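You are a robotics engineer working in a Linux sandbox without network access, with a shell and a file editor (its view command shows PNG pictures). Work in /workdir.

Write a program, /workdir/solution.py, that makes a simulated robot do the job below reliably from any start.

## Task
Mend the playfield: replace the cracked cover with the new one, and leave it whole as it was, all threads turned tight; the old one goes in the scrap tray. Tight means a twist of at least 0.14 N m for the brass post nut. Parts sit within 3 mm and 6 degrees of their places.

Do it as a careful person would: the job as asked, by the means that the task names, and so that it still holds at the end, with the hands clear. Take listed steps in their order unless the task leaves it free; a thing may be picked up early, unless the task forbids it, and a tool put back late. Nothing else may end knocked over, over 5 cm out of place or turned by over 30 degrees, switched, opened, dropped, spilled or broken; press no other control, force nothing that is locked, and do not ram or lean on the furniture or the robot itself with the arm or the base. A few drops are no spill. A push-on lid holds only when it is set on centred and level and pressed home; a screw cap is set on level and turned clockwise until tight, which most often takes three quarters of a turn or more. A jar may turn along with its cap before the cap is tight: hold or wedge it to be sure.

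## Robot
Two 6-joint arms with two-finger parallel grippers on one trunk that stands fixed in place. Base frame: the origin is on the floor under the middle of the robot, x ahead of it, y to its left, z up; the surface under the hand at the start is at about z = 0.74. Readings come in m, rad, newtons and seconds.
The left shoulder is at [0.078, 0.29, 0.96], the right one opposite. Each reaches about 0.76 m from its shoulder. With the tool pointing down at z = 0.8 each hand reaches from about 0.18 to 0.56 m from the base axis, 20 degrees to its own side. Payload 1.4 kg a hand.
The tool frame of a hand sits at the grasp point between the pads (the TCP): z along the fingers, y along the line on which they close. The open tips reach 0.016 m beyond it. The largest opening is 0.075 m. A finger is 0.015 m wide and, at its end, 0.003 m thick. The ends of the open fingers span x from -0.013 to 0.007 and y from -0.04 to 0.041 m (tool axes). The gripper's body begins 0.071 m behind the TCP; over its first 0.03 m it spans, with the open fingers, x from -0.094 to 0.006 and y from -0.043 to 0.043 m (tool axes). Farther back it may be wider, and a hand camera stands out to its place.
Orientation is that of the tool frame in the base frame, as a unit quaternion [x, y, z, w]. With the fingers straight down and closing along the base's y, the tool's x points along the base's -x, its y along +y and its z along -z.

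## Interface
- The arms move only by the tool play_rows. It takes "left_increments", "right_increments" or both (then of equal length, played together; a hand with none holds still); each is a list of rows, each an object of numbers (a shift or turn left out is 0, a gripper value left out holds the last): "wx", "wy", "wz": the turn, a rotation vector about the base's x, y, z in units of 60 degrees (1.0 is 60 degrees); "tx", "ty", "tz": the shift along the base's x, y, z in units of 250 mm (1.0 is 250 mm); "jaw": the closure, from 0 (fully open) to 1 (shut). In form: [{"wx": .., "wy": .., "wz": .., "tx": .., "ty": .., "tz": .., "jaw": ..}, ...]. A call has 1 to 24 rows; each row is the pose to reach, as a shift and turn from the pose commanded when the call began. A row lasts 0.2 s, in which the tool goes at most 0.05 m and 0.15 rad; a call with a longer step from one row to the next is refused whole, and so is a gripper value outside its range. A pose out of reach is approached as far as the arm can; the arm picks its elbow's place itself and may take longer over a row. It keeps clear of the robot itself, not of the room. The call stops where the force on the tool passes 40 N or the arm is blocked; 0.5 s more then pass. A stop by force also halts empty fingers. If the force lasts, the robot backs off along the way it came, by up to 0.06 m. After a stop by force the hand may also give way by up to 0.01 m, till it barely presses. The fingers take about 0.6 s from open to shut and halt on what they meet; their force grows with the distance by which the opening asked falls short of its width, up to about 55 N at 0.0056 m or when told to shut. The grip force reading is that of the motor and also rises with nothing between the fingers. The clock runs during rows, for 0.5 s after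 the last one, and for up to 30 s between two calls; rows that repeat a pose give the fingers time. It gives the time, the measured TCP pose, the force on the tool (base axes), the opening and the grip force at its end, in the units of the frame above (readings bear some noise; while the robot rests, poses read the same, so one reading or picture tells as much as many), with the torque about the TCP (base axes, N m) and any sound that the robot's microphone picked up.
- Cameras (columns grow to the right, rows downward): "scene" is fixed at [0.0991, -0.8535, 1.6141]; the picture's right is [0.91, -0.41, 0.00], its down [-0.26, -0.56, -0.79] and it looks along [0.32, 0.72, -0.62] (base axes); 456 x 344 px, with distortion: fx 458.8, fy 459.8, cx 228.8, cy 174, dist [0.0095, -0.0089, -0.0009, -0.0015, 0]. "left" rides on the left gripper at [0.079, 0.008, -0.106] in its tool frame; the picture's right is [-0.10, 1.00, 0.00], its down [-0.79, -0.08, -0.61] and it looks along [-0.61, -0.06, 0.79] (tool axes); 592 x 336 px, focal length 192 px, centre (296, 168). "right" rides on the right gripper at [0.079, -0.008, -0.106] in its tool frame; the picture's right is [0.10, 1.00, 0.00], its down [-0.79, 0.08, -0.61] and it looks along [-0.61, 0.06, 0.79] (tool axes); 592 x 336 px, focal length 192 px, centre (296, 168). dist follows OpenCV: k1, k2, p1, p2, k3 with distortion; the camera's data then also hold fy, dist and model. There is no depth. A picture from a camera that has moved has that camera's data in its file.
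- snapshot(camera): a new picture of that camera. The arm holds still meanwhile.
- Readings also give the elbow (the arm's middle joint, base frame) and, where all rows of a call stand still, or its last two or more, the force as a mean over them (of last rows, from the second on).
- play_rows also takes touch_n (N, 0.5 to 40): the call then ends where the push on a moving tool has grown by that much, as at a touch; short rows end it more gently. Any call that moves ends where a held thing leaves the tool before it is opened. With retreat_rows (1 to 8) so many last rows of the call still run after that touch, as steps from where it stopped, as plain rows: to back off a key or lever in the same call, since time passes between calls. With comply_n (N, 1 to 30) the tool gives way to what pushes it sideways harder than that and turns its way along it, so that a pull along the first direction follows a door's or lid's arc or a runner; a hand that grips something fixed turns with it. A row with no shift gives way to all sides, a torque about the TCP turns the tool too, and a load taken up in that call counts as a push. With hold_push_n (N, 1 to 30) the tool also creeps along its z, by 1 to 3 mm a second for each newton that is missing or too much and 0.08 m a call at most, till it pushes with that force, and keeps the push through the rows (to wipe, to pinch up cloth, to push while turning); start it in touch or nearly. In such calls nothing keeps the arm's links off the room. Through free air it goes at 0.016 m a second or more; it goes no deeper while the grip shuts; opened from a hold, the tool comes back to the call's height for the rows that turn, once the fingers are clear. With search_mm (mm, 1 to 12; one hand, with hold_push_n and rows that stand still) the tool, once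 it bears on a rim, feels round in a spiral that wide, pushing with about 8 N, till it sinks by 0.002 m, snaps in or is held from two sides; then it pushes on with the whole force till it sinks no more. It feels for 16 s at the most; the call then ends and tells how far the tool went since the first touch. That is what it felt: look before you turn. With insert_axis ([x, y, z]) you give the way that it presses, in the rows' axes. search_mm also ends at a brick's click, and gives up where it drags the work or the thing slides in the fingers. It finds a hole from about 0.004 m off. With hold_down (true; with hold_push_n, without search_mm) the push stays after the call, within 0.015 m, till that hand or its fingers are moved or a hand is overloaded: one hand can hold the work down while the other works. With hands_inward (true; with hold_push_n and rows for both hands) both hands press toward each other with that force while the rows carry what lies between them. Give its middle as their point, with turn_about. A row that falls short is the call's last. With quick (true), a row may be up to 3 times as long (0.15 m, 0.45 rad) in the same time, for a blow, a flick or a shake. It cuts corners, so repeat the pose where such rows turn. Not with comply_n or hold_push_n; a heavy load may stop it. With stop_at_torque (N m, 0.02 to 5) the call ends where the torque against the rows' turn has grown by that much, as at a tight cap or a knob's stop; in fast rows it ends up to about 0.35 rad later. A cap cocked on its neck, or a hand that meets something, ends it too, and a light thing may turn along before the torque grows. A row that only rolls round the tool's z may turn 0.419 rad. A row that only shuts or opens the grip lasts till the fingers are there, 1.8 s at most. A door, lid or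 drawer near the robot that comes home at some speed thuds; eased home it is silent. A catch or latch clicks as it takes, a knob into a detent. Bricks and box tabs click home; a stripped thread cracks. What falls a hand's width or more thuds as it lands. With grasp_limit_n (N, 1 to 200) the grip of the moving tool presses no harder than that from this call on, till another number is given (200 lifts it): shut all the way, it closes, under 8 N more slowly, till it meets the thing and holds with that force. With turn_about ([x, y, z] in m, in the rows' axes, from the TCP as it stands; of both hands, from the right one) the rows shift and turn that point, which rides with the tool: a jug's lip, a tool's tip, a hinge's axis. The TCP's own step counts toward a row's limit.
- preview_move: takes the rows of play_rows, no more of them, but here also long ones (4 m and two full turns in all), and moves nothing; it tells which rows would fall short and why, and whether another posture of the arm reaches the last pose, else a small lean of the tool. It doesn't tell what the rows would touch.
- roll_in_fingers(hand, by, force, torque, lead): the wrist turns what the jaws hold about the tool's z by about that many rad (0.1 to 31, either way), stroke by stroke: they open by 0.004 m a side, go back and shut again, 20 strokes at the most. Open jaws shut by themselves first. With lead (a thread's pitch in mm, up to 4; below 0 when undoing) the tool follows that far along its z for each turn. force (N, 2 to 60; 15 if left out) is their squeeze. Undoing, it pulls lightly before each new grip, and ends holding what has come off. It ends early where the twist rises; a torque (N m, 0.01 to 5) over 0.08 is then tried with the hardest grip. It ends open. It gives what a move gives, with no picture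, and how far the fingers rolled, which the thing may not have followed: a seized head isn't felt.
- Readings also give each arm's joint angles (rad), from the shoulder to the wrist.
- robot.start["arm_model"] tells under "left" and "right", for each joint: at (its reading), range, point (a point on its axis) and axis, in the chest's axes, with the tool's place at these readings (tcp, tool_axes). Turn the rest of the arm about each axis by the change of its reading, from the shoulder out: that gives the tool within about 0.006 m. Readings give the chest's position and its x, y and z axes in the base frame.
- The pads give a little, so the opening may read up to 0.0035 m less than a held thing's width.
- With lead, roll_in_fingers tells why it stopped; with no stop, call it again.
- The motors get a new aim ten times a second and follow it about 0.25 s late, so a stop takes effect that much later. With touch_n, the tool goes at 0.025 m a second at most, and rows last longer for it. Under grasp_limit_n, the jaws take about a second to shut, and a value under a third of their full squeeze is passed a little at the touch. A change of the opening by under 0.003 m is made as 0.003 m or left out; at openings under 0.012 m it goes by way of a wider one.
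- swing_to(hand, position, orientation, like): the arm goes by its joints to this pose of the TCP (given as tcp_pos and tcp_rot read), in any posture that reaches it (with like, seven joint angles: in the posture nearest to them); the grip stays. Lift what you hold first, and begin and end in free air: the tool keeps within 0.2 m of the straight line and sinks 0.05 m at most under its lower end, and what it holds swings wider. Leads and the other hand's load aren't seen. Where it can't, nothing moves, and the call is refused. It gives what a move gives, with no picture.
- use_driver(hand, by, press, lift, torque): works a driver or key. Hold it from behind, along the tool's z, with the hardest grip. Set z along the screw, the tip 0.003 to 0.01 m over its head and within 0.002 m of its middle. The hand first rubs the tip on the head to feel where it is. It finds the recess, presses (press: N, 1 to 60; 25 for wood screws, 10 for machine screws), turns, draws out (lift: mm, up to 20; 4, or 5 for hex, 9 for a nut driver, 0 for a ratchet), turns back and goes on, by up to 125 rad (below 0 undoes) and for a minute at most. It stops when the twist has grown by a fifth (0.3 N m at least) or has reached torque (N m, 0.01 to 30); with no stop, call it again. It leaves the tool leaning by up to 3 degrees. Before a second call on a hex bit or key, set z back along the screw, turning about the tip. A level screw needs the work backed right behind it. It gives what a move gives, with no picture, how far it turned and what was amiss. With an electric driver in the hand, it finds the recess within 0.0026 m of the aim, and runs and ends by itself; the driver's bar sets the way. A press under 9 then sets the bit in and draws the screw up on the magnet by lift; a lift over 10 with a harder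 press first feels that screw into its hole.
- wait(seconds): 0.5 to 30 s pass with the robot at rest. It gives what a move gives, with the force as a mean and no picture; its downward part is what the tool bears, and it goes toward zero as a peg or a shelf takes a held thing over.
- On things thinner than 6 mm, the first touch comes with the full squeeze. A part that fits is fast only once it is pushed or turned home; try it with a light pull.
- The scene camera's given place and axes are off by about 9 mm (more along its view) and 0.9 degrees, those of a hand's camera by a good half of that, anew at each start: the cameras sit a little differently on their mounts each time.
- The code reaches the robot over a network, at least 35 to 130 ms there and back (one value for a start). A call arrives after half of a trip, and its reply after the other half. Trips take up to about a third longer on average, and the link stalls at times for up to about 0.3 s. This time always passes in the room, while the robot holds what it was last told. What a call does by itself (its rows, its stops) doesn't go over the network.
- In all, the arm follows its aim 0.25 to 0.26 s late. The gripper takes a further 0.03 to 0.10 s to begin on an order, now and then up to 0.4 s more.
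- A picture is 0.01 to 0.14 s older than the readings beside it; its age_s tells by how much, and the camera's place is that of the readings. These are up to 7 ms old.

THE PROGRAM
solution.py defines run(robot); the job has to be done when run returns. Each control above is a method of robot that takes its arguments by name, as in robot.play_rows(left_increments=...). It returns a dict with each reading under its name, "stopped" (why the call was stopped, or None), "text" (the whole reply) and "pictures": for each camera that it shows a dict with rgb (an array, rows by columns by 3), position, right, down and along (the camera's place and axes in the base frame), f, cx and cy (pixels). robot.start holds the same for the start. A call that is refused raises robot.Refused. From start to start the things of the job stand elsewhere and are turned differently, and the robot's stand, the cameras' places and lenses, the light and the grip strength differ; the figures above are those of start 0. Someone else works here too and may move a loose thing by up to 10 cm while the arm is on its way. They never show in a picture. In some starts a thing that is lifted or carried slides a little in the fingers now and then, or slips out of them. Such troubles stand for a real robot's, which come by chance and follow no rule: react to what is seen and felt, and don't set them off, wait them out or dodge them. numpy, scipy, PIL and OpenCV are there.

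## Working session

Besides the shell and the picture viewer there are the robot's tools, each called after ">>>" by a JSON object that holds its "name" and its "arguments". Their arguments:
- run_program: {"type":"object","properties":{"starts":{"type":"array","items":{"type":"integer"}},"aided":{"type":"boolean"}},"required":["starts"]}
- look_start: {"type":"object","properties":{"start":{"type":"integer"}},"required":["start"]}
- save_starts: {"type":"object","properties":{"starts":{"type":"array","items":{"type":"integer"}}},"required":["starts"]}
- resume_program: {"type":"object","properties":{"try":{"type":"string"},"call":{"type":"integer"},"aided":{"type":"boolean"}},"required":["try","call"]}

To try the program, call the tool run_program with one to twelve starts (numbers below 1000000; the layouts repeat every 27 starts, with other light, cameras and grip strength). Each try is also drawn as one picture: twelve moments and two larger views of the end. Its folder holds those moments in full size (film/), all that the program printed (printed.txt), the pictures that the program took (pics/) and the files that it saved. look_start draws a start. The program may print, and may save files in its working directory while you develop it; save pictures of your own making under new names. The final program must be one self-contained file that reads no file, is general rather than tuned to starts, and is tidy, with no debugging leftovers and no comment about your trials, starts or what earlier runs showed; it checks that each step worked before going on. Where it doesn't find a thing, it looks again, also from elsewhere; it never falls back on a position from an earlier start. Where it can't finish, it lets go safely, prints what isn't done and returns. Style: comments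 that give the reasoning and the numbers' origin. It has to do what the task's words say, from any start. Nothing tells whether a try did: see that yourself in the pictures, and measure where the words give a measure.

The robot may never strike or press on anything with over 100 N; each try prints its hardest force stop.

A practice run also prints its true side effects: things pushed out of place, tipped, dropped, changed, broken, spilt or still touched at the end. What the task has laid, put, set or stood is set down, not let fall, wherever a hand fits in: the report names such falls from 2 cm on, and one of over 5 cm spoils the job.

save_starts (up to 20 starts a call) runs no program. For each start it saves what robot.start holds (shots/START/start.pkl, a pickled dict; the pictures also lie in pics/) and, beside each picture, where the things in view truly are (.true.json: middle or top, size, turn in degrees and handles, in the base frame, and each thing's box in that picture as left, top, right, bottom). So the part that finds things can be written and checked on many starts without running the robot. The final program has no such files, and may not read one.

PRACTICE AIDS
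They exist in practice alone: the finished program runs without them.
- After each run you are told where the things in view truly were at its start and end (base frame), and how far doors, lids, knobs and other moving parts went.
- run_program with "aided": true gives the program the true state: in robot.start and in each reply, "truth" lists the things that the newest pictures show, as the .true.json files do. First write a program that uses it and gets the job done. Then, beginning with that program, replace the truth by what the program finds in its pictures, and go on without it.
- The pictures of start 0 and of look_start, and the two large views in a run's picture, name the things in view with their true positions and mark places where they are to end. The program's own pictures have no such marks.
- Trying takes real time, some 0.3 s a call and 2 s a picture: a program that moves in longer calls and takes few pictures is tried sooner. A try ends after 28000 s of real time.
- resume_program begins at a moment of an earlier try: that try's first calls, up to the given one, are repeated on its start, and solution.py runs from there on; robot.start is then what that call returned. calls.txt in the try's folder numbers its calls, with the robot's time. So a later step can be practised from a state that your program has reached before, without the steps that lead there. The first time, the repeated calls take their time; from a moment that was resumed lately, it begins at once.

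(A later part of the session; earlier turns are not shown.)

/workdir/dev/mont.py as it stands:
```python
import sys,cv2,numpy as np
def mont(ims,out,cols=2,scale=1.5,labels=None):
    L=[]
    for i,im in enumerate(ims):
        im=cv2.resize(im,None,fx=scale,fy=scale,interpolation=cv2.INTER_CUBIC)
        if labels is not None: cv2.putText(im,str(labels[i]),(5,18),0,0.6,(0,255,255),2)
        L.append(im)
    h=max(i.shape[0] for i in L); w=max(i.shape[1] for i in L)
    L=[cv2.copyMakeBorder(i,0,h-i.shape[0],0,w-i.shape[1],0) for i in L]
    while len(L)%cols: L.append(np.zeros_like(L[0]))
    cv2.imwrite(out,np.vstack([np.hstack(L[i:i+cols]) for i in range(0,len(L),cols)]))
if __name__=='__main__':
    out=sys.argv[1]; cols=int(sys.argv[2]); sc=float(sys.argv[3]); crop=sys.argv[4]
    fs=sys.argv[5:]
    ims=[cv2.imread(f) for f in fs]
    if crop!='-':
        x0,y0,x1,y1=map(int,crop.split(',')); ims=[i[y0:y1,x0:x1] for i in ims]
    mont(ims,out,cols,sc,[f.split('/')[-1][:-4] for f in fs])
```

```bash
cd /workdir && cat runs/051_start474/printed.txt | cut -c1-300 | head -50; cat dev/pics.py; ls runs/051_start474/pics | grep -v json | tr '\n' ' '
```

```text
Trying again: the left arm stopped: stopped in row 7 (left hand): the force on the tool passed its limit at 40 N (the readings are from after the stop); the commanded pose is now the measured one
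Trying again: the left hand lost what it held
Trying again: the fingers lost the nut on its stud
Trying again: the fingers lost the nut on its stud
Trying again: the fingers lost the nut on its stud
Trying again: the fingers lost the nut on its stud
Trying again: the fingers lost the nut on its stud
Trying again: the fingers lost the nut on its stud
Trying again: the fingers lost the nut on its stud
Trying again: the fingers lost the nut on its stud
Not done: take off the far nut, scrap the old cover, fit the new cover, put on the far nut, put on the near nut, tighten the far nut again, tighten the near nut again
# pics.py cols scale run:call ...  (pictures of a plain run; call -1 = last)
import sys,glob,cv2
sys.path.insert(0,'/workdir/dev')
from mont import mont
ims=[];lab=[]
for a in sys.argv[3:]:
    run,calls=a.split(':'); fs=sorted(glob.glob(f'/workdir/runs/{run}/pics/*.png'),key=lambda f:int(f.split('/')[-1].split('_')[0]))
    for c in map(int,calls.split(',')):
        f=fs[c] if c<0 else min(fs,key=lambda f:abs(int(f.split('/')[-1].split('_')[0])-c))
        ims.append(cv2.imread(f)); lab.append(run[-3:]+' '+f.split('/')[-1][:-4])
mont(ims,'/workdir/v/a.png',int(sys.argv[1]),float(sys.argv[2]),lab)
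000_left.png 000_right.png 000_scene.png 004_right.png 008_left.png 011_left.png 013_left.png 016_left.png 018_left.png 068_left.png 072_left.png 074_left.png 077_left.png 079_left.png 081_left.png 083_left.png 095_left.png 097_left.png 099_left.png 102_left.png 120_left.png 122_left.png 125_left.png 127_left.png 145_left.png 147_left.png 149_left.png 152_left.png 166_left.png 168_left.png 170_left.png 172_left.png 175_left.png 184_left.png 187_left.png 189_left.png 191_left.png 193_left.png 203_left.png 205_left.png 207_left.png 209_left.png 211_left.png 220_left.png 222_left.png 224_left.png 226_left.png 228_left.png 242_left.png 245_left.png 247_left.png 249_left.png 251_left.png 
```

```bash
cd /workdir && python3 dev/pics.py 3 .9 051_start474:68,72,74,77,79,81,83,95,97,99,102,120 && sed -n 60,135p runs/051_start474/calls.txt | cut -c1-220
```

```text
60 165.8 s play_rows
61 166.0 s snapshot
62 167.1 s play_rows
63 167.2 s snapshot
64 169.7 s play_rows
65 171.1 s play_rows
66 172.5 s play_rows
67 175.3 s play_rows
68 176.8 s play_rows
69 179.1 s play_rows
70 180.3 s play_rows
71 181.5 s play_rows
72 183.5 s play_rows
73 183.6 s snapshot
74 186.1 s play_rows
75 186.2 s snapshot
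76 189.0 s play_rows
77 189.2 s snapshot
78 190.7 s play_rows
79 190.8 s snapshot
80 193.2 s play_rows
81 194.7 s play_rows
82 196.1 s play_rows
83 199.3 s play_rows
84 202.1 s play_rows
85 203.6 s play_rows
86 206.6 s play_rows
87 209.5 s play_rows
88 210.9 s play_rows
89 212.3 s play_rows
90 215.4 s play_rows
91 218.6 s play_rows
92 219.6 s play_rows
93 220.9 s play_rows
94 222.0 s play_rows
95 222.1 s snapshot
96 224.6 s play_rows
97 224.7 s snapshot
98 227.4 s play_rows
99 227.6 s snapshot
100 229.1 s play_rows
101 229.2 s snapshot
102 231.8 s play_rows
103 233.2 s play_rows
104 236.2 s play_rows
105 238.7 s play_rows
106 240.1 s play_rows
107 241.6 s play_rows
108 244.7 s play_rows
109 247.5 s play_rows
110 249.0 s play_rows
111 250.4 s play_rows
112 253.4 s play_rows
113 256.7 s play_rows
114 257.7 s play_rows
115 258.9 s play_rows
116 260.1 s play_rows
117 260.2 s snapshot
118 262.8 s play_rows
119 262.9 s snapshot
120 265.6 s play_rows
121 265.7 s snapshot
122 267.2 s play_rows
123 267.3 s snapshot
124 269.9 s play_rows
125 271.3 s play_rows
126 272.7 s play_rows
127 275.8 s play_rows
128 278.2 s play_rows
129 279.6 s play_rows
130 281.1 s play_rows
131 284.2 s play_rows
132 287.6 s play_rows
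133 288.6 s play_rows
134 289.9 s play_rows
135 291.1 s play_rows
```

View /workdir/v/a.png

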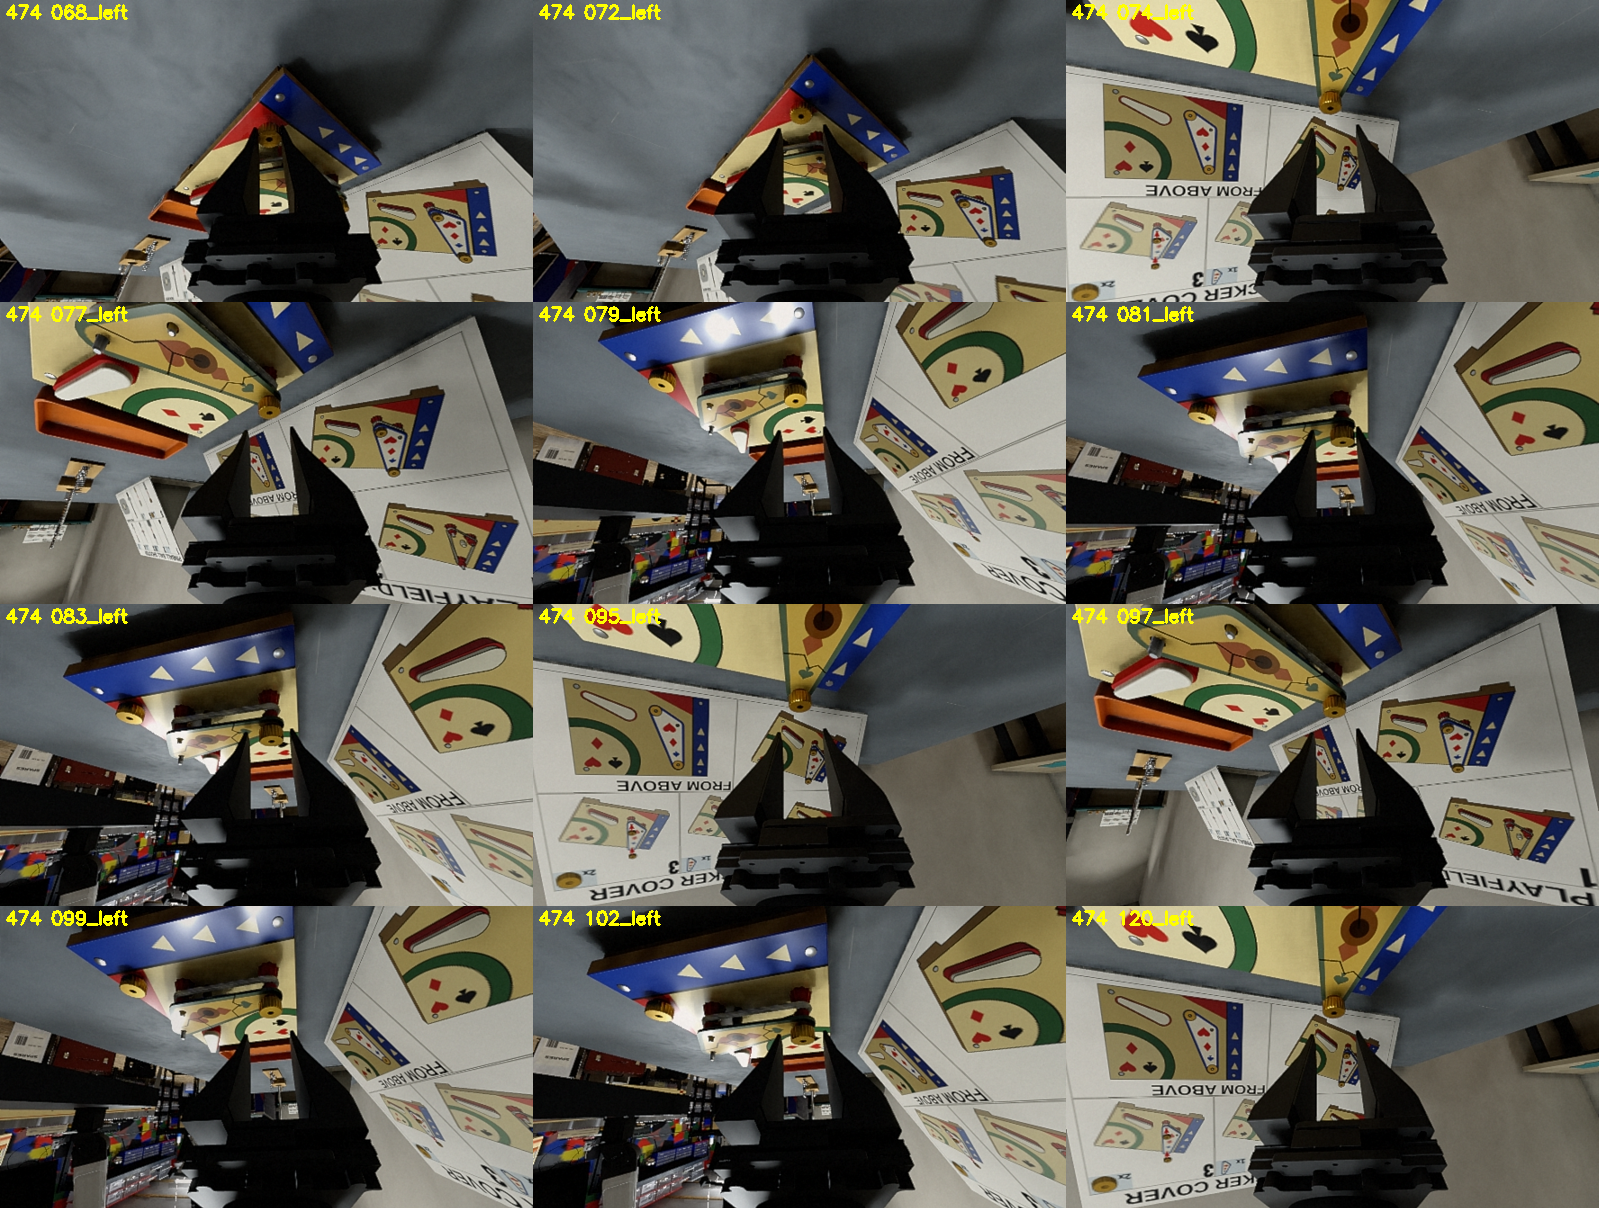

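```bash
cd /workdir && cat src/d_hand.py
```

```text
# ---------------------------------------------------------------- the hands

def trunk_gap(T):
    """How far the gripper's body stays from x = 0.155 m, about where preview_move sees the trunk in its way."""
    return apply(T, BODY)[:, 0].min() - 0.155


class ArmErrors:
    """Learns where a tool truly is for a read pose, from pictures of the playfield.

    Most of the error is an offset in each joint and a sag that grows with the lever of the
    hand's weight. A shift and a turn take up how far the playfield's assumed place is off,
    and a smooth local term (a Gaussian process) whatever is left.
    """

    # How large each may be: 2 to 6 degrees at the tool in all, and 2 cm for the scene camera (from the task).
    SPREAD = np.r_[np.radians([1.5, 1.5, 1.5, 3, 3, 3]), np.radians([3, 3, 3]), 0.02, 0.02, 0.004, np.radians(2)]
    LOCAL = np.repeat([1.0 * MM, np.radians(0.35)], 3)
    PLAY = np.radians(0.12)  # play in each gear, which changes from one move to the next

    def __init__(self, linkage):
        self.linkage = linkage
        self.values = np.zeros(len(self.SPREAD))
        self.reads, self.trues, self.noises = [], [], []
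        self.weights = np.zeros((0, 6))

    def _model(self, read):
        """The true pose by the joint model, and its slope in the model's values."""
        _, axes, points = self.linkage.posture(read)
        J = self.linkage.jacobian(read)
        levers = J[2, 1:4]
        turns = self.values[:6] + np.r_[0, self.values[6:9] * levers, 0, 0]
        middle = np.array([0.45, 0.1, 0.0])
        T = read
        for axis, point, turn in [*zip(axes[::-1], points[::-1], turns[::-1]), (UP, middle, self.values[12])]:
            R = rot(axis * turn)
            T = frame(R, point - R @ point) @ T
        slope = np.c_[J, J[:, 1:4] * levers, np.eye(6, 3), np.r_[np.cross(UP, read[:3, 3] - middle), UP]]
        return moved(T, self.values[9:12]), slope

    def _nearness(self, read):
        """Poses count as alike within about 8 cm and 0.5 rad."""
        reads = np.array(self.reads).reshape(-1, 4, 4)
        shift = ((reads[:, :3, 3] - read[:3, 3]) ** 2).sum(1) / 0.08 ** 2
        turn = ((reads[:, :3, :3] - read[:3, :3]) ** 2).sum((1, 2)) / 2 / 0.5 ** 2
        return np.exp(-0.5 * (shift + turn))

    def learn(self, read, true, covariance):
        alike = np.flatnonzero(self._nearness(read) > 0.98)
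        if len(alike) >= 3 or len(self.reads) >= 70:  # keeps the sums small and the samples spread
            drop = alike[0] if len(alike) else 0
            del self.reads[drop], self.trues[drop], self.noises[drop]
        J = self.linkage.jacobian(read)
        self.reads.append(read)
        self.trues.append(true)
        self.noises.append(covariance + self.PLAY ** 2 * J @ J.T + np.diag((0.2 * self.LOCAL) ** 2))
        C = np.kron(np.array([self._nearness(r) for r in self.reads]), np.diag(self.LOCAL ** 2))
        for k, noise in enumerate(self.noises):
            C[6 * k:6 * k + 6, 6 * k:6 * k + 6] += noise
        for _ in range(2):
            poses, slopes = zip(*map(self._model, self.reads))
            B = np.vstack(slopes)
            error = np.concatenate([gap(a, b) for a, b in zip(self.trues, poses)]) + B @ self.values
            solved = np.linalg.solve(C + (B * self.SPREAD ** 2) @ B.T, error)
            self.values = self.SPREAD ** 2 * (B.T @ solved)
        self.weights = solved.reshape(-1, 6) * self.LOCAL ** 2

    def true(self, read):
        return moved(self._model(read)[0], self._nearness(read) @ self.weights)

    def read(self, true):
        read = true
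        for _ in range(3):
            read = moved(read, gap(true, self.true(read)))
        return read


class Hand:
    """One arm with its gripper and camera. Poses handed to it are true poses in the room."""

    def __init__(self, robot, side):
        self.robot, self.side, self.reply = robot, side, robot.start
        self.linkage = Linkage(robot.start, side)
        self.errors = ArmErrors(self.linkage)
        self.aim = self.reading()  # the pose last commanded; rows count from it
        self.given_mount = inv(self.aim) @ View(robot.start["pictures"][side]).pose
        self.mount = self.given_mount  # the camera's frame in the tool's
        self.field = None  # the playfield's pose, once known
        self.held, self.shape = None, None  # a carried thing's frame in the tool's, and its solid

    # -- readings

    def reading(self):
        R = Rotation.from_quat(self.reply[self.side + "_tcp_rot"]).as_matrix()
        return frame(R, self.reply[self.side + "_tcp_pos"])

    def pose(self):
        return self.errors.true(self.reading())

    def goal(self):
        """The true pose that the last command asks for."""
        return self.errors.true(self.aim)

    def opening(self):
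        return self.reply[self.side + "_width"]

    def lag(self):
        """How far the tool is from its command: some 2 mm in free air, and 1 mm more for each 3 N of push."""
        return norm(gap(self.reading(), self.aim)[:3])

    def twist(self):
        return self.reply[self.side + "_torque"][2]

    def room(self, *poses):
        """The least angle that these poses leave to a joint's end; 1 cm to the trunk counts as 0.05 rad."""
        reads = [moved(T, gap(T, self.errors.true(T))) for T in poses]
        return min(self.linkage.room(*reads), 5 * trunk_gap(reads[0]))

    def laden(self, T):
        """Points on the gripper and on what it carries, with the tool at T."""
        return apply(T, np.vstack([apply(self.held, self.shape), finger_points(self.opening()), BODY]))

    def bottom(self, T):
        return self.laden(T)[:, 2].min()

    def lost_load(self):
        """The thinnest thing to be carried is a nut, 14 mm from face to face."""
        return self.held is not None and (self.opening() < 8 * MM or "left the tool" in str(self.reply["stopped"]))

    # -- moving

    def play(self, aims, openings=None, **options):
        """One row for each read pose in aims. Tells whether they were all within reach."""
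        openings = openings if isinstance(openings, list) else [openings] * len(aims)
        for first in range(0, len(aims), 24):
            rows = []
            for aim, opening in zip(aims[first:first + 24], openings[first:]):
                d = gap(aim, self.aim) / np.repeat([0.25, np.pi / 3], 3)  # the rows' units
                rows.append(dict(zip(("tx", "ty", "tz", "wx", "wy", "wz"), d.tolist())))
                if opening is not None:
                    rows[-1]["jaw"] = float(np.clip(1 - opening / FULL_OPENING, 0, 1))
            try:
                self.reply = self.robot.play_rows(**{self.side + "_increments": rows}, **options)
            except self.robot.Refused as refusal:
                raise Failed(f"a move was refused: {refusal}")
            short = "out of reach" in self.reply["text"]
            self.aim = self.reading() if short or self.reply["stopped"] else aim  # as the robot does
            if self.lost_load():
                raise Failed(f"the {self.side} hand lost what it held")
            if short:
                return False
            if self.reply["stopped"] and "touch_n" not in options:
                raise Failed(f"the {self.side} arm stopped: {self.reply['stopped']}")
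        return True

    def line(self, start, end, step):
        """Poses after start up to end, within the limits of a row (0.05 m, 0.15 rad).

        The heading goes the way round that the wrist can, which may be the longer one.
        """
        swing = self.linkage.heading(end) - self.linkage.heading(start)
        rest = gap(moved(end, np.r_[0, 0, 0, -swing * UP]), start)
        n = int(max(1, np.ceil(norm(rest[:3]) / step), np.ceil(np.hypot(norm(rest[3:]), swing) / 0.133)))
        return [moved(moved(start, rest * k / n), np.r_[0, 0, 0, swing * k / n * UP]) for k in range(1, n + 1)]

    def move(self, *poses, step=0.03, opening=None, rest=1):
        """Goes through these poses in straight lines; rest more rows let the arm settle at the last."""
        aims = [self.aim]
        for pose in poses:
            aims += self.line(aims[-1], self.errors.read(pose), step)
        way = [moved(aim, [max(0, 0.01 - trunk_gap(aim)), 0, 0]) for aim in aims[1:-1]]  # bows round the trunk
        return self.play(way + aims[-1:] * (1 + rest), opening)

    def nudge(self, d, step=0.03, opening=None, rest=0, **options):
        """Shifts, and perhaps turns, the command by d."""
        start, d = self.aim, np.asarray(d, float)
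        aims = self.line(start, moved(start, d), step)
        self.play(aims + aims[-1:] * rest, opening, **options)
        if "on the row's line" in str(self.reply["stopped"]):  # a touch leaves the command abreast of the tool
            self.aim = moved(start, d * np.clip(gap(self.reading(), start)[:3] @ d[:3] / (d[:3] @ d[:3]), 0, 1))

    def eased(self, T):
        """T, tipped toward or away from the arm as little as leaves its joints some room."""
        side = rot(self.linkage.outward(T[:3, 3]) * UP)[:, 1]
        tipped = (moved(T, np.r_[0, 0, 0, side * angle]) for angle in sorted(np.arange(-6, 7) * 0.1, key=abs))
        return max(tipped, key=lambda pose: min(self.linkage.room(self.errors.read(pose)), 0.08))

    def travel(self, target, height, opening=None, step=0.03):
        """Goes up to this height at least, over, and down to target.

        The arm's errors change along a wide turn, so every sixth pose on the way is corrected
        for them too; else the tool would tip by some degrees, enough to stretch the elbow.
        """
        for _ in range(3):  # a stretch out of reach on the way only breaks off the call
            start = self.goal()
            low = norm((target - start)[:2, 3]) < 0.015  # a shift on the spot needs no lift
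            ends = [T if low else raised(T, max(0, height - T[2, 3])) for T in (start, target)]
            way = [T for k, T in enumerate(self.line(*ends, step)[:-1])
                   if k % 6 == 5 or self.linkage.room(self.errors.read(T)) < 0.05]
            way = way if low else [ends[0], *way, ends[1]]
            if self.room(start) < 0:  # from a joint's end, the first row has to lead away from it
                way.insert(0, start)
            if self.move(*map(self.eased, way), target, opening=opening, step=step) and self.lag() < 0.01:
                return
            self.aim = self.reading()  # after a pose out of reach, the robot may have counted from another one
        if norm(gap(target, self.pose())[:3]) > 0.02:
            raise Failed(f"a place is out of the {self.side} arm's reach")

    def jaws(self, opening, **options):
        self.play([self.aim], opening, **options)

    def release(self, opening):
        """Opens, and rises till the tips are well above a nut."""
        self.held = self.shape = None
        self.jaws(opening)
        self.nudge(0.035 * UP, 0.012)

    def approach(self, find, heights, tolerance):
        """Steers by pictures to the pose find(view), by way of these heights above it.

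        Each step is the error that one picture shows, so the arm's sag and the camera's own
        errors drop out. The gears' play of about 2 mm may call for a few last corrections;
        a joint that breaks free overshoots, so these go only part of the way. After a descent
        the tips may be on the ground, so the corrections then sink by 3 mm (8 N) at most.
        """
        for height in heights:
            view = self.look()
            self.nudge(gap(raised(find(view), height), view.tool), 0.012, rest=1, touch_n=15)
        floor = self.aim[2, 3] - (3 * MM if heights else 0.02)
        for last in (False, False, False, False, True):
            view = self.look(learn=not heights)
            error = gap(find(view), view.tool)
            step = 0.7 * (error if norm(error[3:]) > 0.015 else error[:3])
            step[2] = max(step[2], floor - self.aim[2, 3])
            there = norm(error[:2]) < tolerance and abs(step[2]) < 1.4 * MM and norm(error[3:]) < 0.02
            if there or last or self.lag() > 8 * MM:
                break
            self.nudge(step, 0.012, rest=1)
        if norm(error[:3]) > tolerance + 4 * MM:
            raise Failed(f"the {self.side} hand does not get to its place")
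        return view

    # -- seeing

    def calibrate(self, pictures):
        """Finds the camera's true mount from the open fingers; in the mean of several
        pictures the background blurs away and the fingers stay."""
        view = View(dict(pictures[0], rgb=np.mean([p["rgb"] for p in pictures], axis=0)))
        fit = fit_outline(view, inv(self.given_mount), finger_outline(self.given_mount[:3, 3]),
                          (22, 8, 4, 2), (5 * MM, np.radians(0.5)))
        if fit is None or fit.count < 50:
            return False
        self.mount = inv(fit.pose)
        return True

    def view(self, picture):
        """A picture of this hand's camera, posed by the readings and the learnt errors."""
        view = View(picture)
        view.read = view.pose @ inv(self.given_mount)
        view.pose = self.errors.true(view.read) @ self.mount
        return view.without(view.pose @ inv(self.mount), gripper_solids(self.opening()))

    def past_load(self, view):
        """The view with the carried thing blanked out."""
        return view if self.held is None else view.without(view.pose @ inv(self.mount) @ self.held, [self.shape])

    def anchor(self, view, learn=True):
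        """Sets the camera's pose by the playfield, where enough of it shows."""
        guess, known = inv(view.pose) @ self.field, len(self.errors.reads) >= 3
        if not self.errors.reads:  # an arm that has learnt nothing may be centimetres off
            _, found = best_match(locate(view, PLAYFIELD, self.field, 0.1, 3 * MM, 60))
            if found is None:
                return
            guess = inv(view.pose) @ found
        fit = fit_outline(self.past_load(view), guess, PLAYFIELD, (10 if known else 20, 5, 3, 2),
                          (3 * MM, np.radians(1)) if known else (0.02, 0.1), inv(self.mount)[:3, 3])
        if fit is None or fit.count < 60 or fit.share < 0.4:
            return
        view.pose, view.fix = self.field @ inv(fit.pose), fit
        if learn:
            R = np.kron(np.eye(2), view.pose[:3, :3])
            self.errors.learn(view.read, view.pose @ inv(self.mount), R @ fit.covariance @ R.T)

    def look(self, learn=True):
        """A new picture. Learn only in free air: a push bends the arm unseen by its readings."""
        view = self.view(self.robot.snapshot(camera=self.side)["pictures"][self.side])
        self.anchor(view, learn and self.lag() < 5 * MM)
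        view.tool = view.pose @ inv(self.mount)
        return view
```

```bash
cd /workdir && sed -n 1,420p src/f_job.py
```

```text
# ---------------------------------------------------------------- what is in the way

class Room:
    """Convex solids round the things that a hand must not hit, by name."""

    def __init__(self):
        self.hulls = {}

    def put(self, name, pose, solids):
        self.hulls[name] = [ConvexHull(apply(pose, solid)) for solid in solids]

    def distance(self, points):
        """The least distance from these points to any of the solids; below 0 inside one."""
        return min((points @ hull.equations[:, :3].T + hull.equations[:, 3]).max(1).min()
                   for hulls in self.hulls.values() for hull in hulls)

    def clearance(self, points):
        """The distance on the level to the things that reach up to these points; below 0 where they overlap."""
        walls = [hull.equations[abs(hull.equations[:, 2]) < 0.9]
                 for hulls in self.hulls.values() for hull in hulls if hull.max_bound[2] > points[:, 2].min()]
        return min((points @ wall[:, :3].T + wall[:, 3]).max(1).min() for wall in walls)

    def ground(self, point, names):
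        """Height of the table, or of the uppermost of these things, at this place."""
        return max((hull.max_bound[2] for name in names for hull in self.hulls.get(name, [])
                    if (hull.equations @ [*point[:2], hull.max_bound[2] - 0.5 * MM, 1]).max() < 0), default=TABLE)


def best(options):
    """Of (merit, cost, *plan), the plan with the most merit less cost; None if none has merit."""
    options = [option for option in options if option[0] > 0]
    return max(options, key=lambda option: option[0] - option[1])[2:] if options else None


# ---------------------------------------------------------------- the job

# Places in the playfield's frame (mm). The nuts wait on its blue and red corners, a short
# and low way from their studs, or else on the table in front of it.
PARKING = [(-96, 45), (-72, -66), (-96, -12), (0, -125), (-60, -125), (60, -125)]
BENCHES = list(itertools.product((-260, -180, -100, -20, 60, 140), (-140, -190)))  # free table to turn a nut over on
# With a picture some 30 cm across, these cover all of the table that the arms reach round the playfield.
LOOKOUTS = [(-40, -20), (-60, -160), (-200, -60), (-180, 70), (70, 30), (90, -140), (200, 0), (-210, -190)]
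# Grips across a cover, as point (mm) and heading in its frame, opening (mm) and cost: between its two long
# edges, which passes between the rest's rails; from the pin's corner to the edge opposite; and, for
# tight corners, with just 6 mm to spare on each side and ever nearer its narrow end.
COVER_GRIPS = [((-8, -5), 99.2, 66, 0), ((-5.4, -23), 106, 66, 0.1),
               ((-8, -5), 99.2, 57, 0.4), ((-11, 13), 99.2, 51, 0.5), ((-14, 31), 99.2, 45, 0.7)]
COVER_LEANS = np.r_[np.radians([-15, 0]), LEANS]
FACE_DOWN = np.diag([-1.0, 1.0, -1.0, 1.0])


class Job:
    """Each step first looks how things stand, so that it can simply be run again after a mishap."""

    def __init__(self, robot):
        self.robot = robot
        self.hands = self.left, self.right = Hand(robot, "left"), Hand(robot, "right")
        self.hand = self.left  # the hand at work; the other one is parked
        self.room = Room()
        self.field = self.seat = None
        self.attempt = 0  # counts the tries of a step, so that each can come at it from another side
        self.tried = []  # the grips and strokes that have come to nothing in this step
        self.stroke = np.zeros(3)  # the last shift by which a cover was moved in this step
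        self.seen = {}  # last known poses: "tray", the "old" and "new" cover, and the loose nuts by their studs
        self.parked = set()  # the studs whose nuts were left upright on a parking place

    # -- getting about

    def spot(self, x, y):
        """The point on the playfield or the table at x, y (mm) in the playfield's frame."""
        point = apply(self.field, [x * MM, y * MM, 0])
        return np.r_[point[:2], self.room.ground(point, ["slab"])]

    def park(self):
        """High and out to its own side, with its camera toward the work."""
        side = np.sign(self.hand.linkage.base[1])
        self.hand.travel(tool_pose([0.29, 0.48 * side, 0.97], -0.35 * side, 0), CLEAR + 0.04, FULL_OPENING)

    def use(self, hand):
        if hand is not self.hand:
            self.park()
            self.hand = hand
        return hand

    def merit(self, hand, grip, opening):
        """How well a hand gets at a pose: 1 with 0.2 rad left in each joint and 9 mm round the fingers,
        0 with 0.05 rad or 1 mm; the body, whose shape is less sure, needs 5 mm more.
        The tips' nearness to the ground below them is no fault."""
        room = (hand.room(grip, raised(grip, 0.035)) - 0.05) / 0.15
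        if room < -0.25 or grip[1, 3] * np.sign(hand.linkage.base[1]) < -0.28:  # the other hand is parked beyond that
            return -1
        fingers, body = apply(grip, finger_points(opening)), apply(grip, BODY)
        fingers[:, 2] = np.maximum(fingers[:, 2], self.room.ground(apply(grip, PAD), ["slab"]) + 0.01)
        free = min(self.room.distance(fingers), self.room.distance(body) - 5 * MM, body[:, 2].min() - TABLE)
        return min(1, room, (free - MM) / (8 * MM))

    def repeats(self, grip):
        """How many failed grips are like this one."""
        return sum(norm(gap(grip, other) / np.repeat([3 * MM, 0.2], 3)) < 1 for other in self.tried)

    def stances(self, hand, point, leans, headings=()):
        """(cost, heading, lean) for a hand at this point, these headings included.

        Steep and straight ahead costs least at first; later tries prefer a side, for a new view.
        """
        out = hand.linkage.outward(point)
        liked = (0, 0.8, -0.8)[self.attempt % 3]
        turns = np.r_[np.radians(np.arange(-105, 106, 15)), wrap(np.array(headings) - out)]
        change = 0.3 * (hand is not self.hand)
        return [(0.5 * abs(lean - LEANS[0]) + 0.15 * abs(turn - liked) + change, out + turn, lean)
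                for turn in turns for lean in leans]

    def lookouts(self, near):
        """(view, place) from 13 cm above the table: at near, then all round, then from the sides.

        The fingers stay 4 cm short of the place, which brings it to the middle of the picture. The hand
        at work has learnt its errors best, so it rather turns aside than leaves the look to the other one.
        """
        def options(hands, above, turn):
            for hand, aside, lean in itertools.product(hands, (0, 0.6, -0.6, 1.2, -1.2), (0, *LEANS)):
                pose = tool_pose(above, hand.linkage.outward(above) + turn + aside, lean, [-0.04, 0, 0.01])
                cost = 2 * abs(lean - LEANS[0]) + 0.3 * abs(aside) + 0.8 * (hand is not self.hand)
                yield self.merit(hand, pose, FULL_OPENING), cost, hand, pose
        places = [near] + sorted((self.spot(*place) for place in LOOKOUTS), key=lambda place: norm(place - near))
        for turn, place in itertools.product(np.roll((0, -0.8, 0.8), self.attempt), places):
            empty = self.hand.held is None
            plan = best(options(self.hands if empty else [self.hand], np.r_[place[:2], TABLE + 0.13], turn))
            if plan:
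                self.use(plan[0]).travel(plan[1], CLEAR, FULL_OPENING if empty else None)
                yield self.hand.look(), place

    def carry(self, target):
        """Takes the held thing to target, gently and just 8 mm clear of all: should it slip, it has not far to fall."""
        hand = self.hand

        def clear(T):
            while min(self.room.distance(hand.laden(T)), hand.bottom(T) - TABLE) < 8 * MM:
                T = raised(T, 2 * MM)
            return T[2, 3]
        way = [hand.goal(), *hand.line(hand.goal(), target, 0.012)]
        heights = maximum_filter1d([clear(T) for T in way], 3)  # a step early and late, since the arm cuts corners
        if not hand.move(*(hand.eased(raised(T, z - T[2, 3])) for T, z in zip(way, heights)), target, step=0.015):
            hand.travel(target, CLEAR, step=0.015)

    def lower(self, target, depth):
        """Brings the held thing over target, and then down till it would reach to this height."""
        hand = self.hand
        target = raised(target, depth - hand.bottom(target))
        self.carry(raised(target, 0.015))
        view = hand.look()
        if view.fix:
            hand.nudge(gap(target, view.tool), 4 * MM, rest=1)
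        else:  # without the playfield in sight the height is some millimetres less sure, so it feels for the ground
            hand.nudge(gap(raised(target, -5 * MM), view.tool), 4 * MM, rest=1, touch_n=10)
        return target @ hand.held

    def recover(self, thing):
        """After a mishap the hand keeps what it still holds, or else opens; then it rises."""
        hand = self.hand
        self.parked.discard(thing)
        if hand.held is not None:
            self.seen[thing] = hand.pose() @ hand.held
            if not hand.lost_load():
                return hand.nudge(0.015 * UP, 5 * MM)
        hand.release(min(max(hand.opening() + 0.012, NUT_OPENING), FULL_OPENING))

    def withdraw(self):
        """Lowers whatever is still held till it touches something, lets go, and takes the hand clear."""
        hand = self.hand
        if hand.held is not None:
            hand.nudge((TABLE - hand.bottom(hand.goal())) * UP, 6 * MM, touch_n=10)
            hand.release(min(hand.opening() + 0.015, FULL_OPENING))
        self.park()
        return True

    # -- first looks

    def find_playfield(self):
        """By the scene camera; should the arms hide it there, by the hands' cameras or with the arms aside."""
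        def pictures():
            cameras = ("scene", "left", "right")
            yield from (self.robot.start["pictures"][camera] for camera in cameras)
            for self.hand in (self.right, self.left):
                self.park()
            yield from (self.robot.snapshot(camera=camera)["pictures"][camera] for camera in cameras)
        middle = frame(None, [0.45, 0.05, FIELD_TOP])  # 0.3 m round this takes in all that the arms can work on
        for picture in pictures():
            _, found = best_match(locate(View(picture), PLAYFIELD, middle, 0.3, 3 * MM, 60))
            if found is not None:
                return level([*found[:2, 3], FIELD_TOP], yaw_of(found))
        raise Failed("the playfield was not found")

    def survey(self):
        """Finds the playfield and gauges both hands by it. The playfield then defines the room's frame."""
        self.field = self.find_playfield()
        self.seen["old"] = self.seat = self.field @ frame(None, SEAT * MM)
        self.room.put("slab", self.field, [SLAB])
        self.room.put("fittings", self.field, [*FITTINGS, *STUDS.values(), LEAFLET])
        for hand in self.hands:
            hand.field, pictures = self.field, [self.robot.start["pictures"][hand.side]]
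            while not hand.calibrate(pictures):
                if len(pictures) > 4:
                    raise Failed(f"the {hand.side} camera does not show its fingers")
                hand.nudge([0, 0, 0, 0, 0, 0.3 * (-1) ** len(pictures) * len(pictures)])
                pictures.append(self.robot.snapshot(camera=hand.side)["pictures"][hand.side])
            hand.anchor(hand.view(pictures[0]))
        return True

    def find_parts(self):
        """Nothing is taken apart before the tray and the new cover are known to be there.

        Each hand begins its search on its own side of the playfield.
        """
        self.use(self.right)
        self.find_tray(self.spot(200, 0))
        self.use(self.left)
        self.find_new_cover(np.r_[self.spot(-200, -30)[:2], REST_TOP + COVER_THICK])
        return True

    # -- nuts

    def within(self, point):
        """In front of the leaflet and its pictures, and short of the other work on the table."""
        x, y, _ = apply(inv(self.field), point)
        return abs(x) < 0.36 and -0.3 < y < 0.14

    def feet(self, view, pixel):
        """The places where a nut may rest whose head shows at this pixel, give or take 6 mm."""
        feet = [view.on_level(pixel, z + HEAD[2]) - HEAD for z in (TABLE, FIELD_TOP, COVER_TOP)]
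        return [foot for foot in feet if self.within(foot) and any(
            abs(self.room.ground(foot[:2] + d * MM, ["slab", "fittings"]) - foot[2]) < MM for d in corners(6, 6))]

    def other_nuts(self, post):
        """The heads of the other nut, if it is loose; it is noted as in the way."""
        nuts = [self.seen[other] for other in (FAR, NEAR) if other != post and other in self.seen]
        self.room.put("nuts", np.eye(4), [apply(nut, NUT) for nut in nuts])
        return [apply(nut, HEAD) for nut in nuts]

    def nut_view(self, view):
        """The view without the nuts on their studs, and without the tray and the rest, which may pass for brass."""
        view = view.without(self.field, [STUDS[post] for post in STUDS if post not in self.seen])
        return view.without(self.seen["tray"], [TRAY]).without(self.seen.get("rest", self.seen["tray"]), [REST])

    def nut_signs(self, view):
        """Where a picture suggests the head of a loose nut, the likeliest first.

        Wood and shade are seldom as rich as brass. Close looks follow, so 60 % of a nut's score will do.
        """
        view = self.nut_view(view)
        signs = [best_match(match for foot in self.feet(view, pixel)
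                            for match in match_nut(view, resting_nuts(foot)[::3], 0.01))
                 for pixel in blobs(warm_mask(view, (0.3, 1.0), 0.78), 12)[:20]]
        return [apply(nut, HEAD) for score, nut in sorted(signs, key=lambda sign: -sign[0]) if score > 170]

    def close_looks(self, point):
        """Views from three sides with nothing in the line of sight, the fingers open some 4 cm above the point."""
        def options(turn):
            for hand, height, aside, lean in itertools.product(self.hands, (0.04, 0.07), (0, 0.3, -0.3), ALL_LEANS[:5]):
                pose = grip_pose(point + height * UP, hand.linkage.outward(point) + turn + aside, lean)
                sight = point + np.outer(np.arange(10, 60, 5) * MM, unit((pose @ hand.mount)[:3, 3] - point))
                cost = 2 * (hand is not self.hand) + abs(lean - 0.3) + abs(aside) + 20 * height
                yield min(self.merit(hand, pose, FULL_OPENING), self.room.distance(sight) / (3 * MM)), cost, hand, pose
        for turn in (-0.9, 0, 0.9):
            plan = best(options(turn))
            if plan:
                self.use(plan[0]).travel(plan[1], CLEAR, FULL_OPENING)
                yield self.nut_view(self.hand.look())

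    def inspect(self, view, sign):
        """Pose of the nut of which a view gave this sign, or None if close looks find none.

        One picture tells neither how high a nut lies nor, for certain, which way up. The views
        have to agree on 80 % of a nut's score, and on a little less with each failed try.
        """
        views = list(self.close_looks(sign))
        score, nut = best_match(judge(views, self.feet(view, view.project(sign))))
        return nut if len(views) > 1 and score > 225 - 8 * self.attempt else None

    def find_nut(self, post):
        """Looks for this stud's nut, starting where it was last seen."""
        near, others = self.seen[post][:3, 3], self.other_nuts(post)
        passed = list(others)
        for view, _ in self.lookouts(near):
            if post in self.parked and find_bore(view, near + BORE, 6 * MM) is not None:
                return self.seen[post]
            self.parked.discard(post)
            eye = view.pose[:3, 3]
            for sign in self.nut_signs(view):
                if all(norm(np.cross(point - eye, unit(sign - eye))) > 0.012 for point in passed):
                    nut = self.inspect(view, sign)
                    if nut is not None and all(norm(apply(nut, HEAD) - other) > 0.012 for other in others):
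                        self.seen[post] = nut
                        return nut
                    passed.append(sign)
        raise Failed("a nut was not found")

    def take_nut(self, post, hands, leans):
        """Takes this stud's nut by its head, in the grip that does most toward standing it upright."""
        nut = self.seen[post]
        square = np.arctan2(nut[1, 2], nut[0, 2]) + np.array([0, np.pi])  # the headings along its axis

        def options():
            for hand, short in itertools.product(hands, (0, 4 * MM)):
                for cost, heading, lean in self.stances(hand, nut[:3, 3], leans, square):
                    grip = loose_grip(nut, heading, lean, short)
                    held = inv(grip) @ nut
                    cost += 100 * short + 4 * abs(held[1, 2])
                    cost += min(tumble_cost(held, after) for after in [lean, *ALL_LEANS[1:]])
                    yield self.merit(hand, grip, NUT_OPENING), cost + self.repeats(grip), hand, heading, lean, short

        def follow(view):
            if post in self.parked:
                bore = find_bore(view, apply(self.seen[post], BORE), 0.01)
                shift = None if bore is None else bore - apply(nut, BORE)
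            else:  # a hand that leans far sees it too flatly to judge its distance: only the sideways shift counts
                score, found = match_nut(self.nut_view(view), [nut], 0.01)[0]
                ray = unit(apply(found, HEAD) - view.pose[:3, 3])
                shift = np.cross(np.cross(ray, gap(found, nut)[:3]), ray) if score > 40 else None
            if shift is None:
                raise Failed("a nut is not where it was")
            self.seen[post] = moved(nut, shift)
            return loose_grip(self.seen[post], *stance)
        plan = best(options())
        if plan is None:
            raise Failed("a nut cannot be reached")
        hand, *stance = plan
        self.tried.append(loose_grip(nut, *stance))
        self.use(hand).travel(raised(self.tried[-1], 0.035), CLEAR, NUT_OPENING)
        view = hand.approach(follow, (0.014, 0), 2 * MM)
        hand.jaws(0, grasp_limit_n=30)
        hand.held, hand.shape = inv(view.tool) @ self.seen[post], NUT
        hand.held[1, 3] -= apply(hand.held, HEAD)[1]  # the jaws have centred it
        if hand.lost_load():
            raise Failed("the fingers missed a nut")
        self.tried.pop()

    def park_nut(self, post):
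        """Stands the held nut on the nearest free parking place. If it cannot be turned upright
        in this grip, it is laid where the hand can take it again at a small lean."""
        hand, others = self.hand, self.other_nuts(post)

        def options(places, leans, again):
            for foot in (self.spot(*place) for place in places):
                if all(norm(foot - other) > 0.04 for other in others):
                    for cost, heading, lean in self.stances(hand, foot, leans):
                        grips = [nut_grip(foot, heading, each) for each in [lean, *again]]
                        cost += tumble_cost(hand.held, lean) + 8 * norm(foot - hand.goal()[:3, 3])
                        yield min(self.merit(hand, grip, NUT_OPENING) for grip in grips), cost, foot, heading, lean
        leans = [np.clip(righting_lean(hand.held), *ALL_LEANS[[0, -1]]), *ALL_LEANS]
        plan = best(options(PARKING, [lean for lean in leans if tumble_cost(hand.held, lean) < 2], []))
        plan = plan or best(options(BENCHES, ALL_LEANS[3:], ALL_LEANS[:1]))
        if plan is None:
            raise Failed("no place was found for a nut")
        self.seen[post] = raised(self.lower(nut_grip(*plan), plan[0][2] - 2 * MM), 2 * MM)
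        hand.release(NUT_OPENING)

    def ready_nut(self, post):
        """Tells whether this stud's nut stands upright on a parking place; if not, brings it a step nearer to that."""
        nut = self.seen[post]
        if tilt_of(nut) < 0.1 and min(norm(self.spot(*place) - nut[:3, 3]) for place in PARKING) < 0.012:
            self.parked.add(post)
        if post not in self.parked:
            self.take_nut(post, self.hands, ALL_LEANS)
            self.park_nut(post)
        return post in self.parked

    def wrench(self, post):
        return Wrench(self.left, apply(self.seat, np.r_[HOLES[post], 0] * MM))

    def nut_on_stud(self, post, wrench, *headings):
        """The nut's rise, with the hand above it at the last heading; or None, once it has been found elsewhere."""
        self.use(self.left)
        self.seen.setdefault(post, frame(None, wrench.foot))
        rise = wrench.look_over(*headings)
        if rise is None and norm(apply(self.find_nut(post), HEAD)[:2] - wrench.foot[:2]) < 6 * MM:
            self.use(self.left)
            return wrench.look_over(*headings) or THREAD / 2
        return rise

    def take_nut_off(self, post):
        """Done when the nut shows upright on a parking place."""
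        if self.hand.held is None:
            wrench = self.wrench(post)
            rise = self.nut_on_stud(post, wrench, wrench.left, wrench.right)
            if rise is None:
                return self.ready_nut(post)
            wrench.undo(np.clip(rise, 0, THREAD))
            self.parked.add(post)
        self.park_nut(post)
        return post in self.parked and find_bore(self.hand.look(), apply(self.seen[post], BORE), 0.01) is not None

    def gauge_nut(self, wrench):
        """Rests the held nut on the cover, 28 mm from the stud toward the middle.

        One picture cannot tell how deep the nut sits in the fingers, but with its height known it can.
        """
        hand = self.hand
        foot = wrench.foot + 0.028 * unit(apply(self.seat, np.r_[HOLES.mean(0), 0] * MM) - wrench.foot)
        heading = np.interp(self.attempt % 3, (-0.3, 3), (wrench.left, wrench.right))
        self.lower(moved(wrench.pose(heading, 0), foot - wrench.foot), foot[2] - 4 * MM)
        view = hand.look(learn=False)
        bore = find_bore(view, foot + BORE, 0.01)
        if bore is None:
            raise Failed("the nut does not show in the fingers")
        hand.held = inv(view.tool) @ frame(None, bore - BORE)

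    def start_nut(self, wrench):
        """Sets the held nut on the stud and turns it till the thread has caught.

        The stud's taper leads it in from 3 mm off; if it misses, it stays up on the tip.
        """
        hand, above = self.hand, STUD_HEIGHT + 5 * MM
        for _ in range(3):
            self.gauge_nut(wrench)
            self.carry(wrench.pose(wrench.left, above))
            hand.approach(lambda view: wrench.pose(wrench.left, above), (), 1.2 * MM)
            hand.nudge((THREAD - 3 * MM - above) * UP, 3 * MM, rest=1)
            if wrench.rise_of_held() < (THREAD + STUD_HEIGHT) / 2 and wrench.catches():
                return True
        return False
```

```bash
cd /workdir && cat dev/main.py; echo ------; cat dev/e21.py; echo -----; cat mk.sh; cat mkfinal.sh; ls runs/051_start474
```

```text
def run(robot):
    try: work(Spy(robot))
    except Exception: _print(traceback.format_exc()[-600:])
    dump()
------
# resume from a logged state and scrap the old cover
import glob
def exp(robot):
    best_=None
    for p in glob.glob('/workdir/runs/0[34]*/states.pkl'):
        try: T={int(l.split()[0]):float(l.split()[1]) for l in open(p.replace('states.pkl','calls.txt')) if l[0].isdigit()}
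        except Exception: continue
        if not any(abs(t-robot.start['time'])<1.5 for t in T.values()): continue
        for c,b in pickle.load(open(p,'rb')).items():
            if abs(T.get(c,-9)-robot.start['time'])<1.5:
                S=pickle.loads(b); h=S['hands'][S['hand']][0]; d=norm(np.subtract(h['reply'][h['side']+'_tcp_pos'],robot.start[h['side']+'_tcp_pos']))
                if best_ is None or d<best_[0]: best_=d,p,c,b
    job=unpack(best_[3],robot); job.attempt=0
    for h in job.hands: h.reply=robot.start
    ok=job.achieve(job.scrap_old_cover,'old'); print(best_[1][14:27],best_[2],'%.4f'%best_[0],'OK' if ok else 'FAIL',job.attempt)
def run(robot):
    try: exp(Spy(robot))
    except Exception: _print(traceback.format_exc()[-350:])
    dump()
QUIET=True
-----
#!/bin/bash
cat src/[a-y]_*.py dev/dbg.py $@ > solution.py; python3 -m py_compile solution.py
#!/bin/bash
cat src/[a-y]_*.py > solution.py; python3 -m py_compile solution.py; python3 dev/unused.py solution.py
calls.txt
film
film.png
pics
printed.txt
solution.py
```

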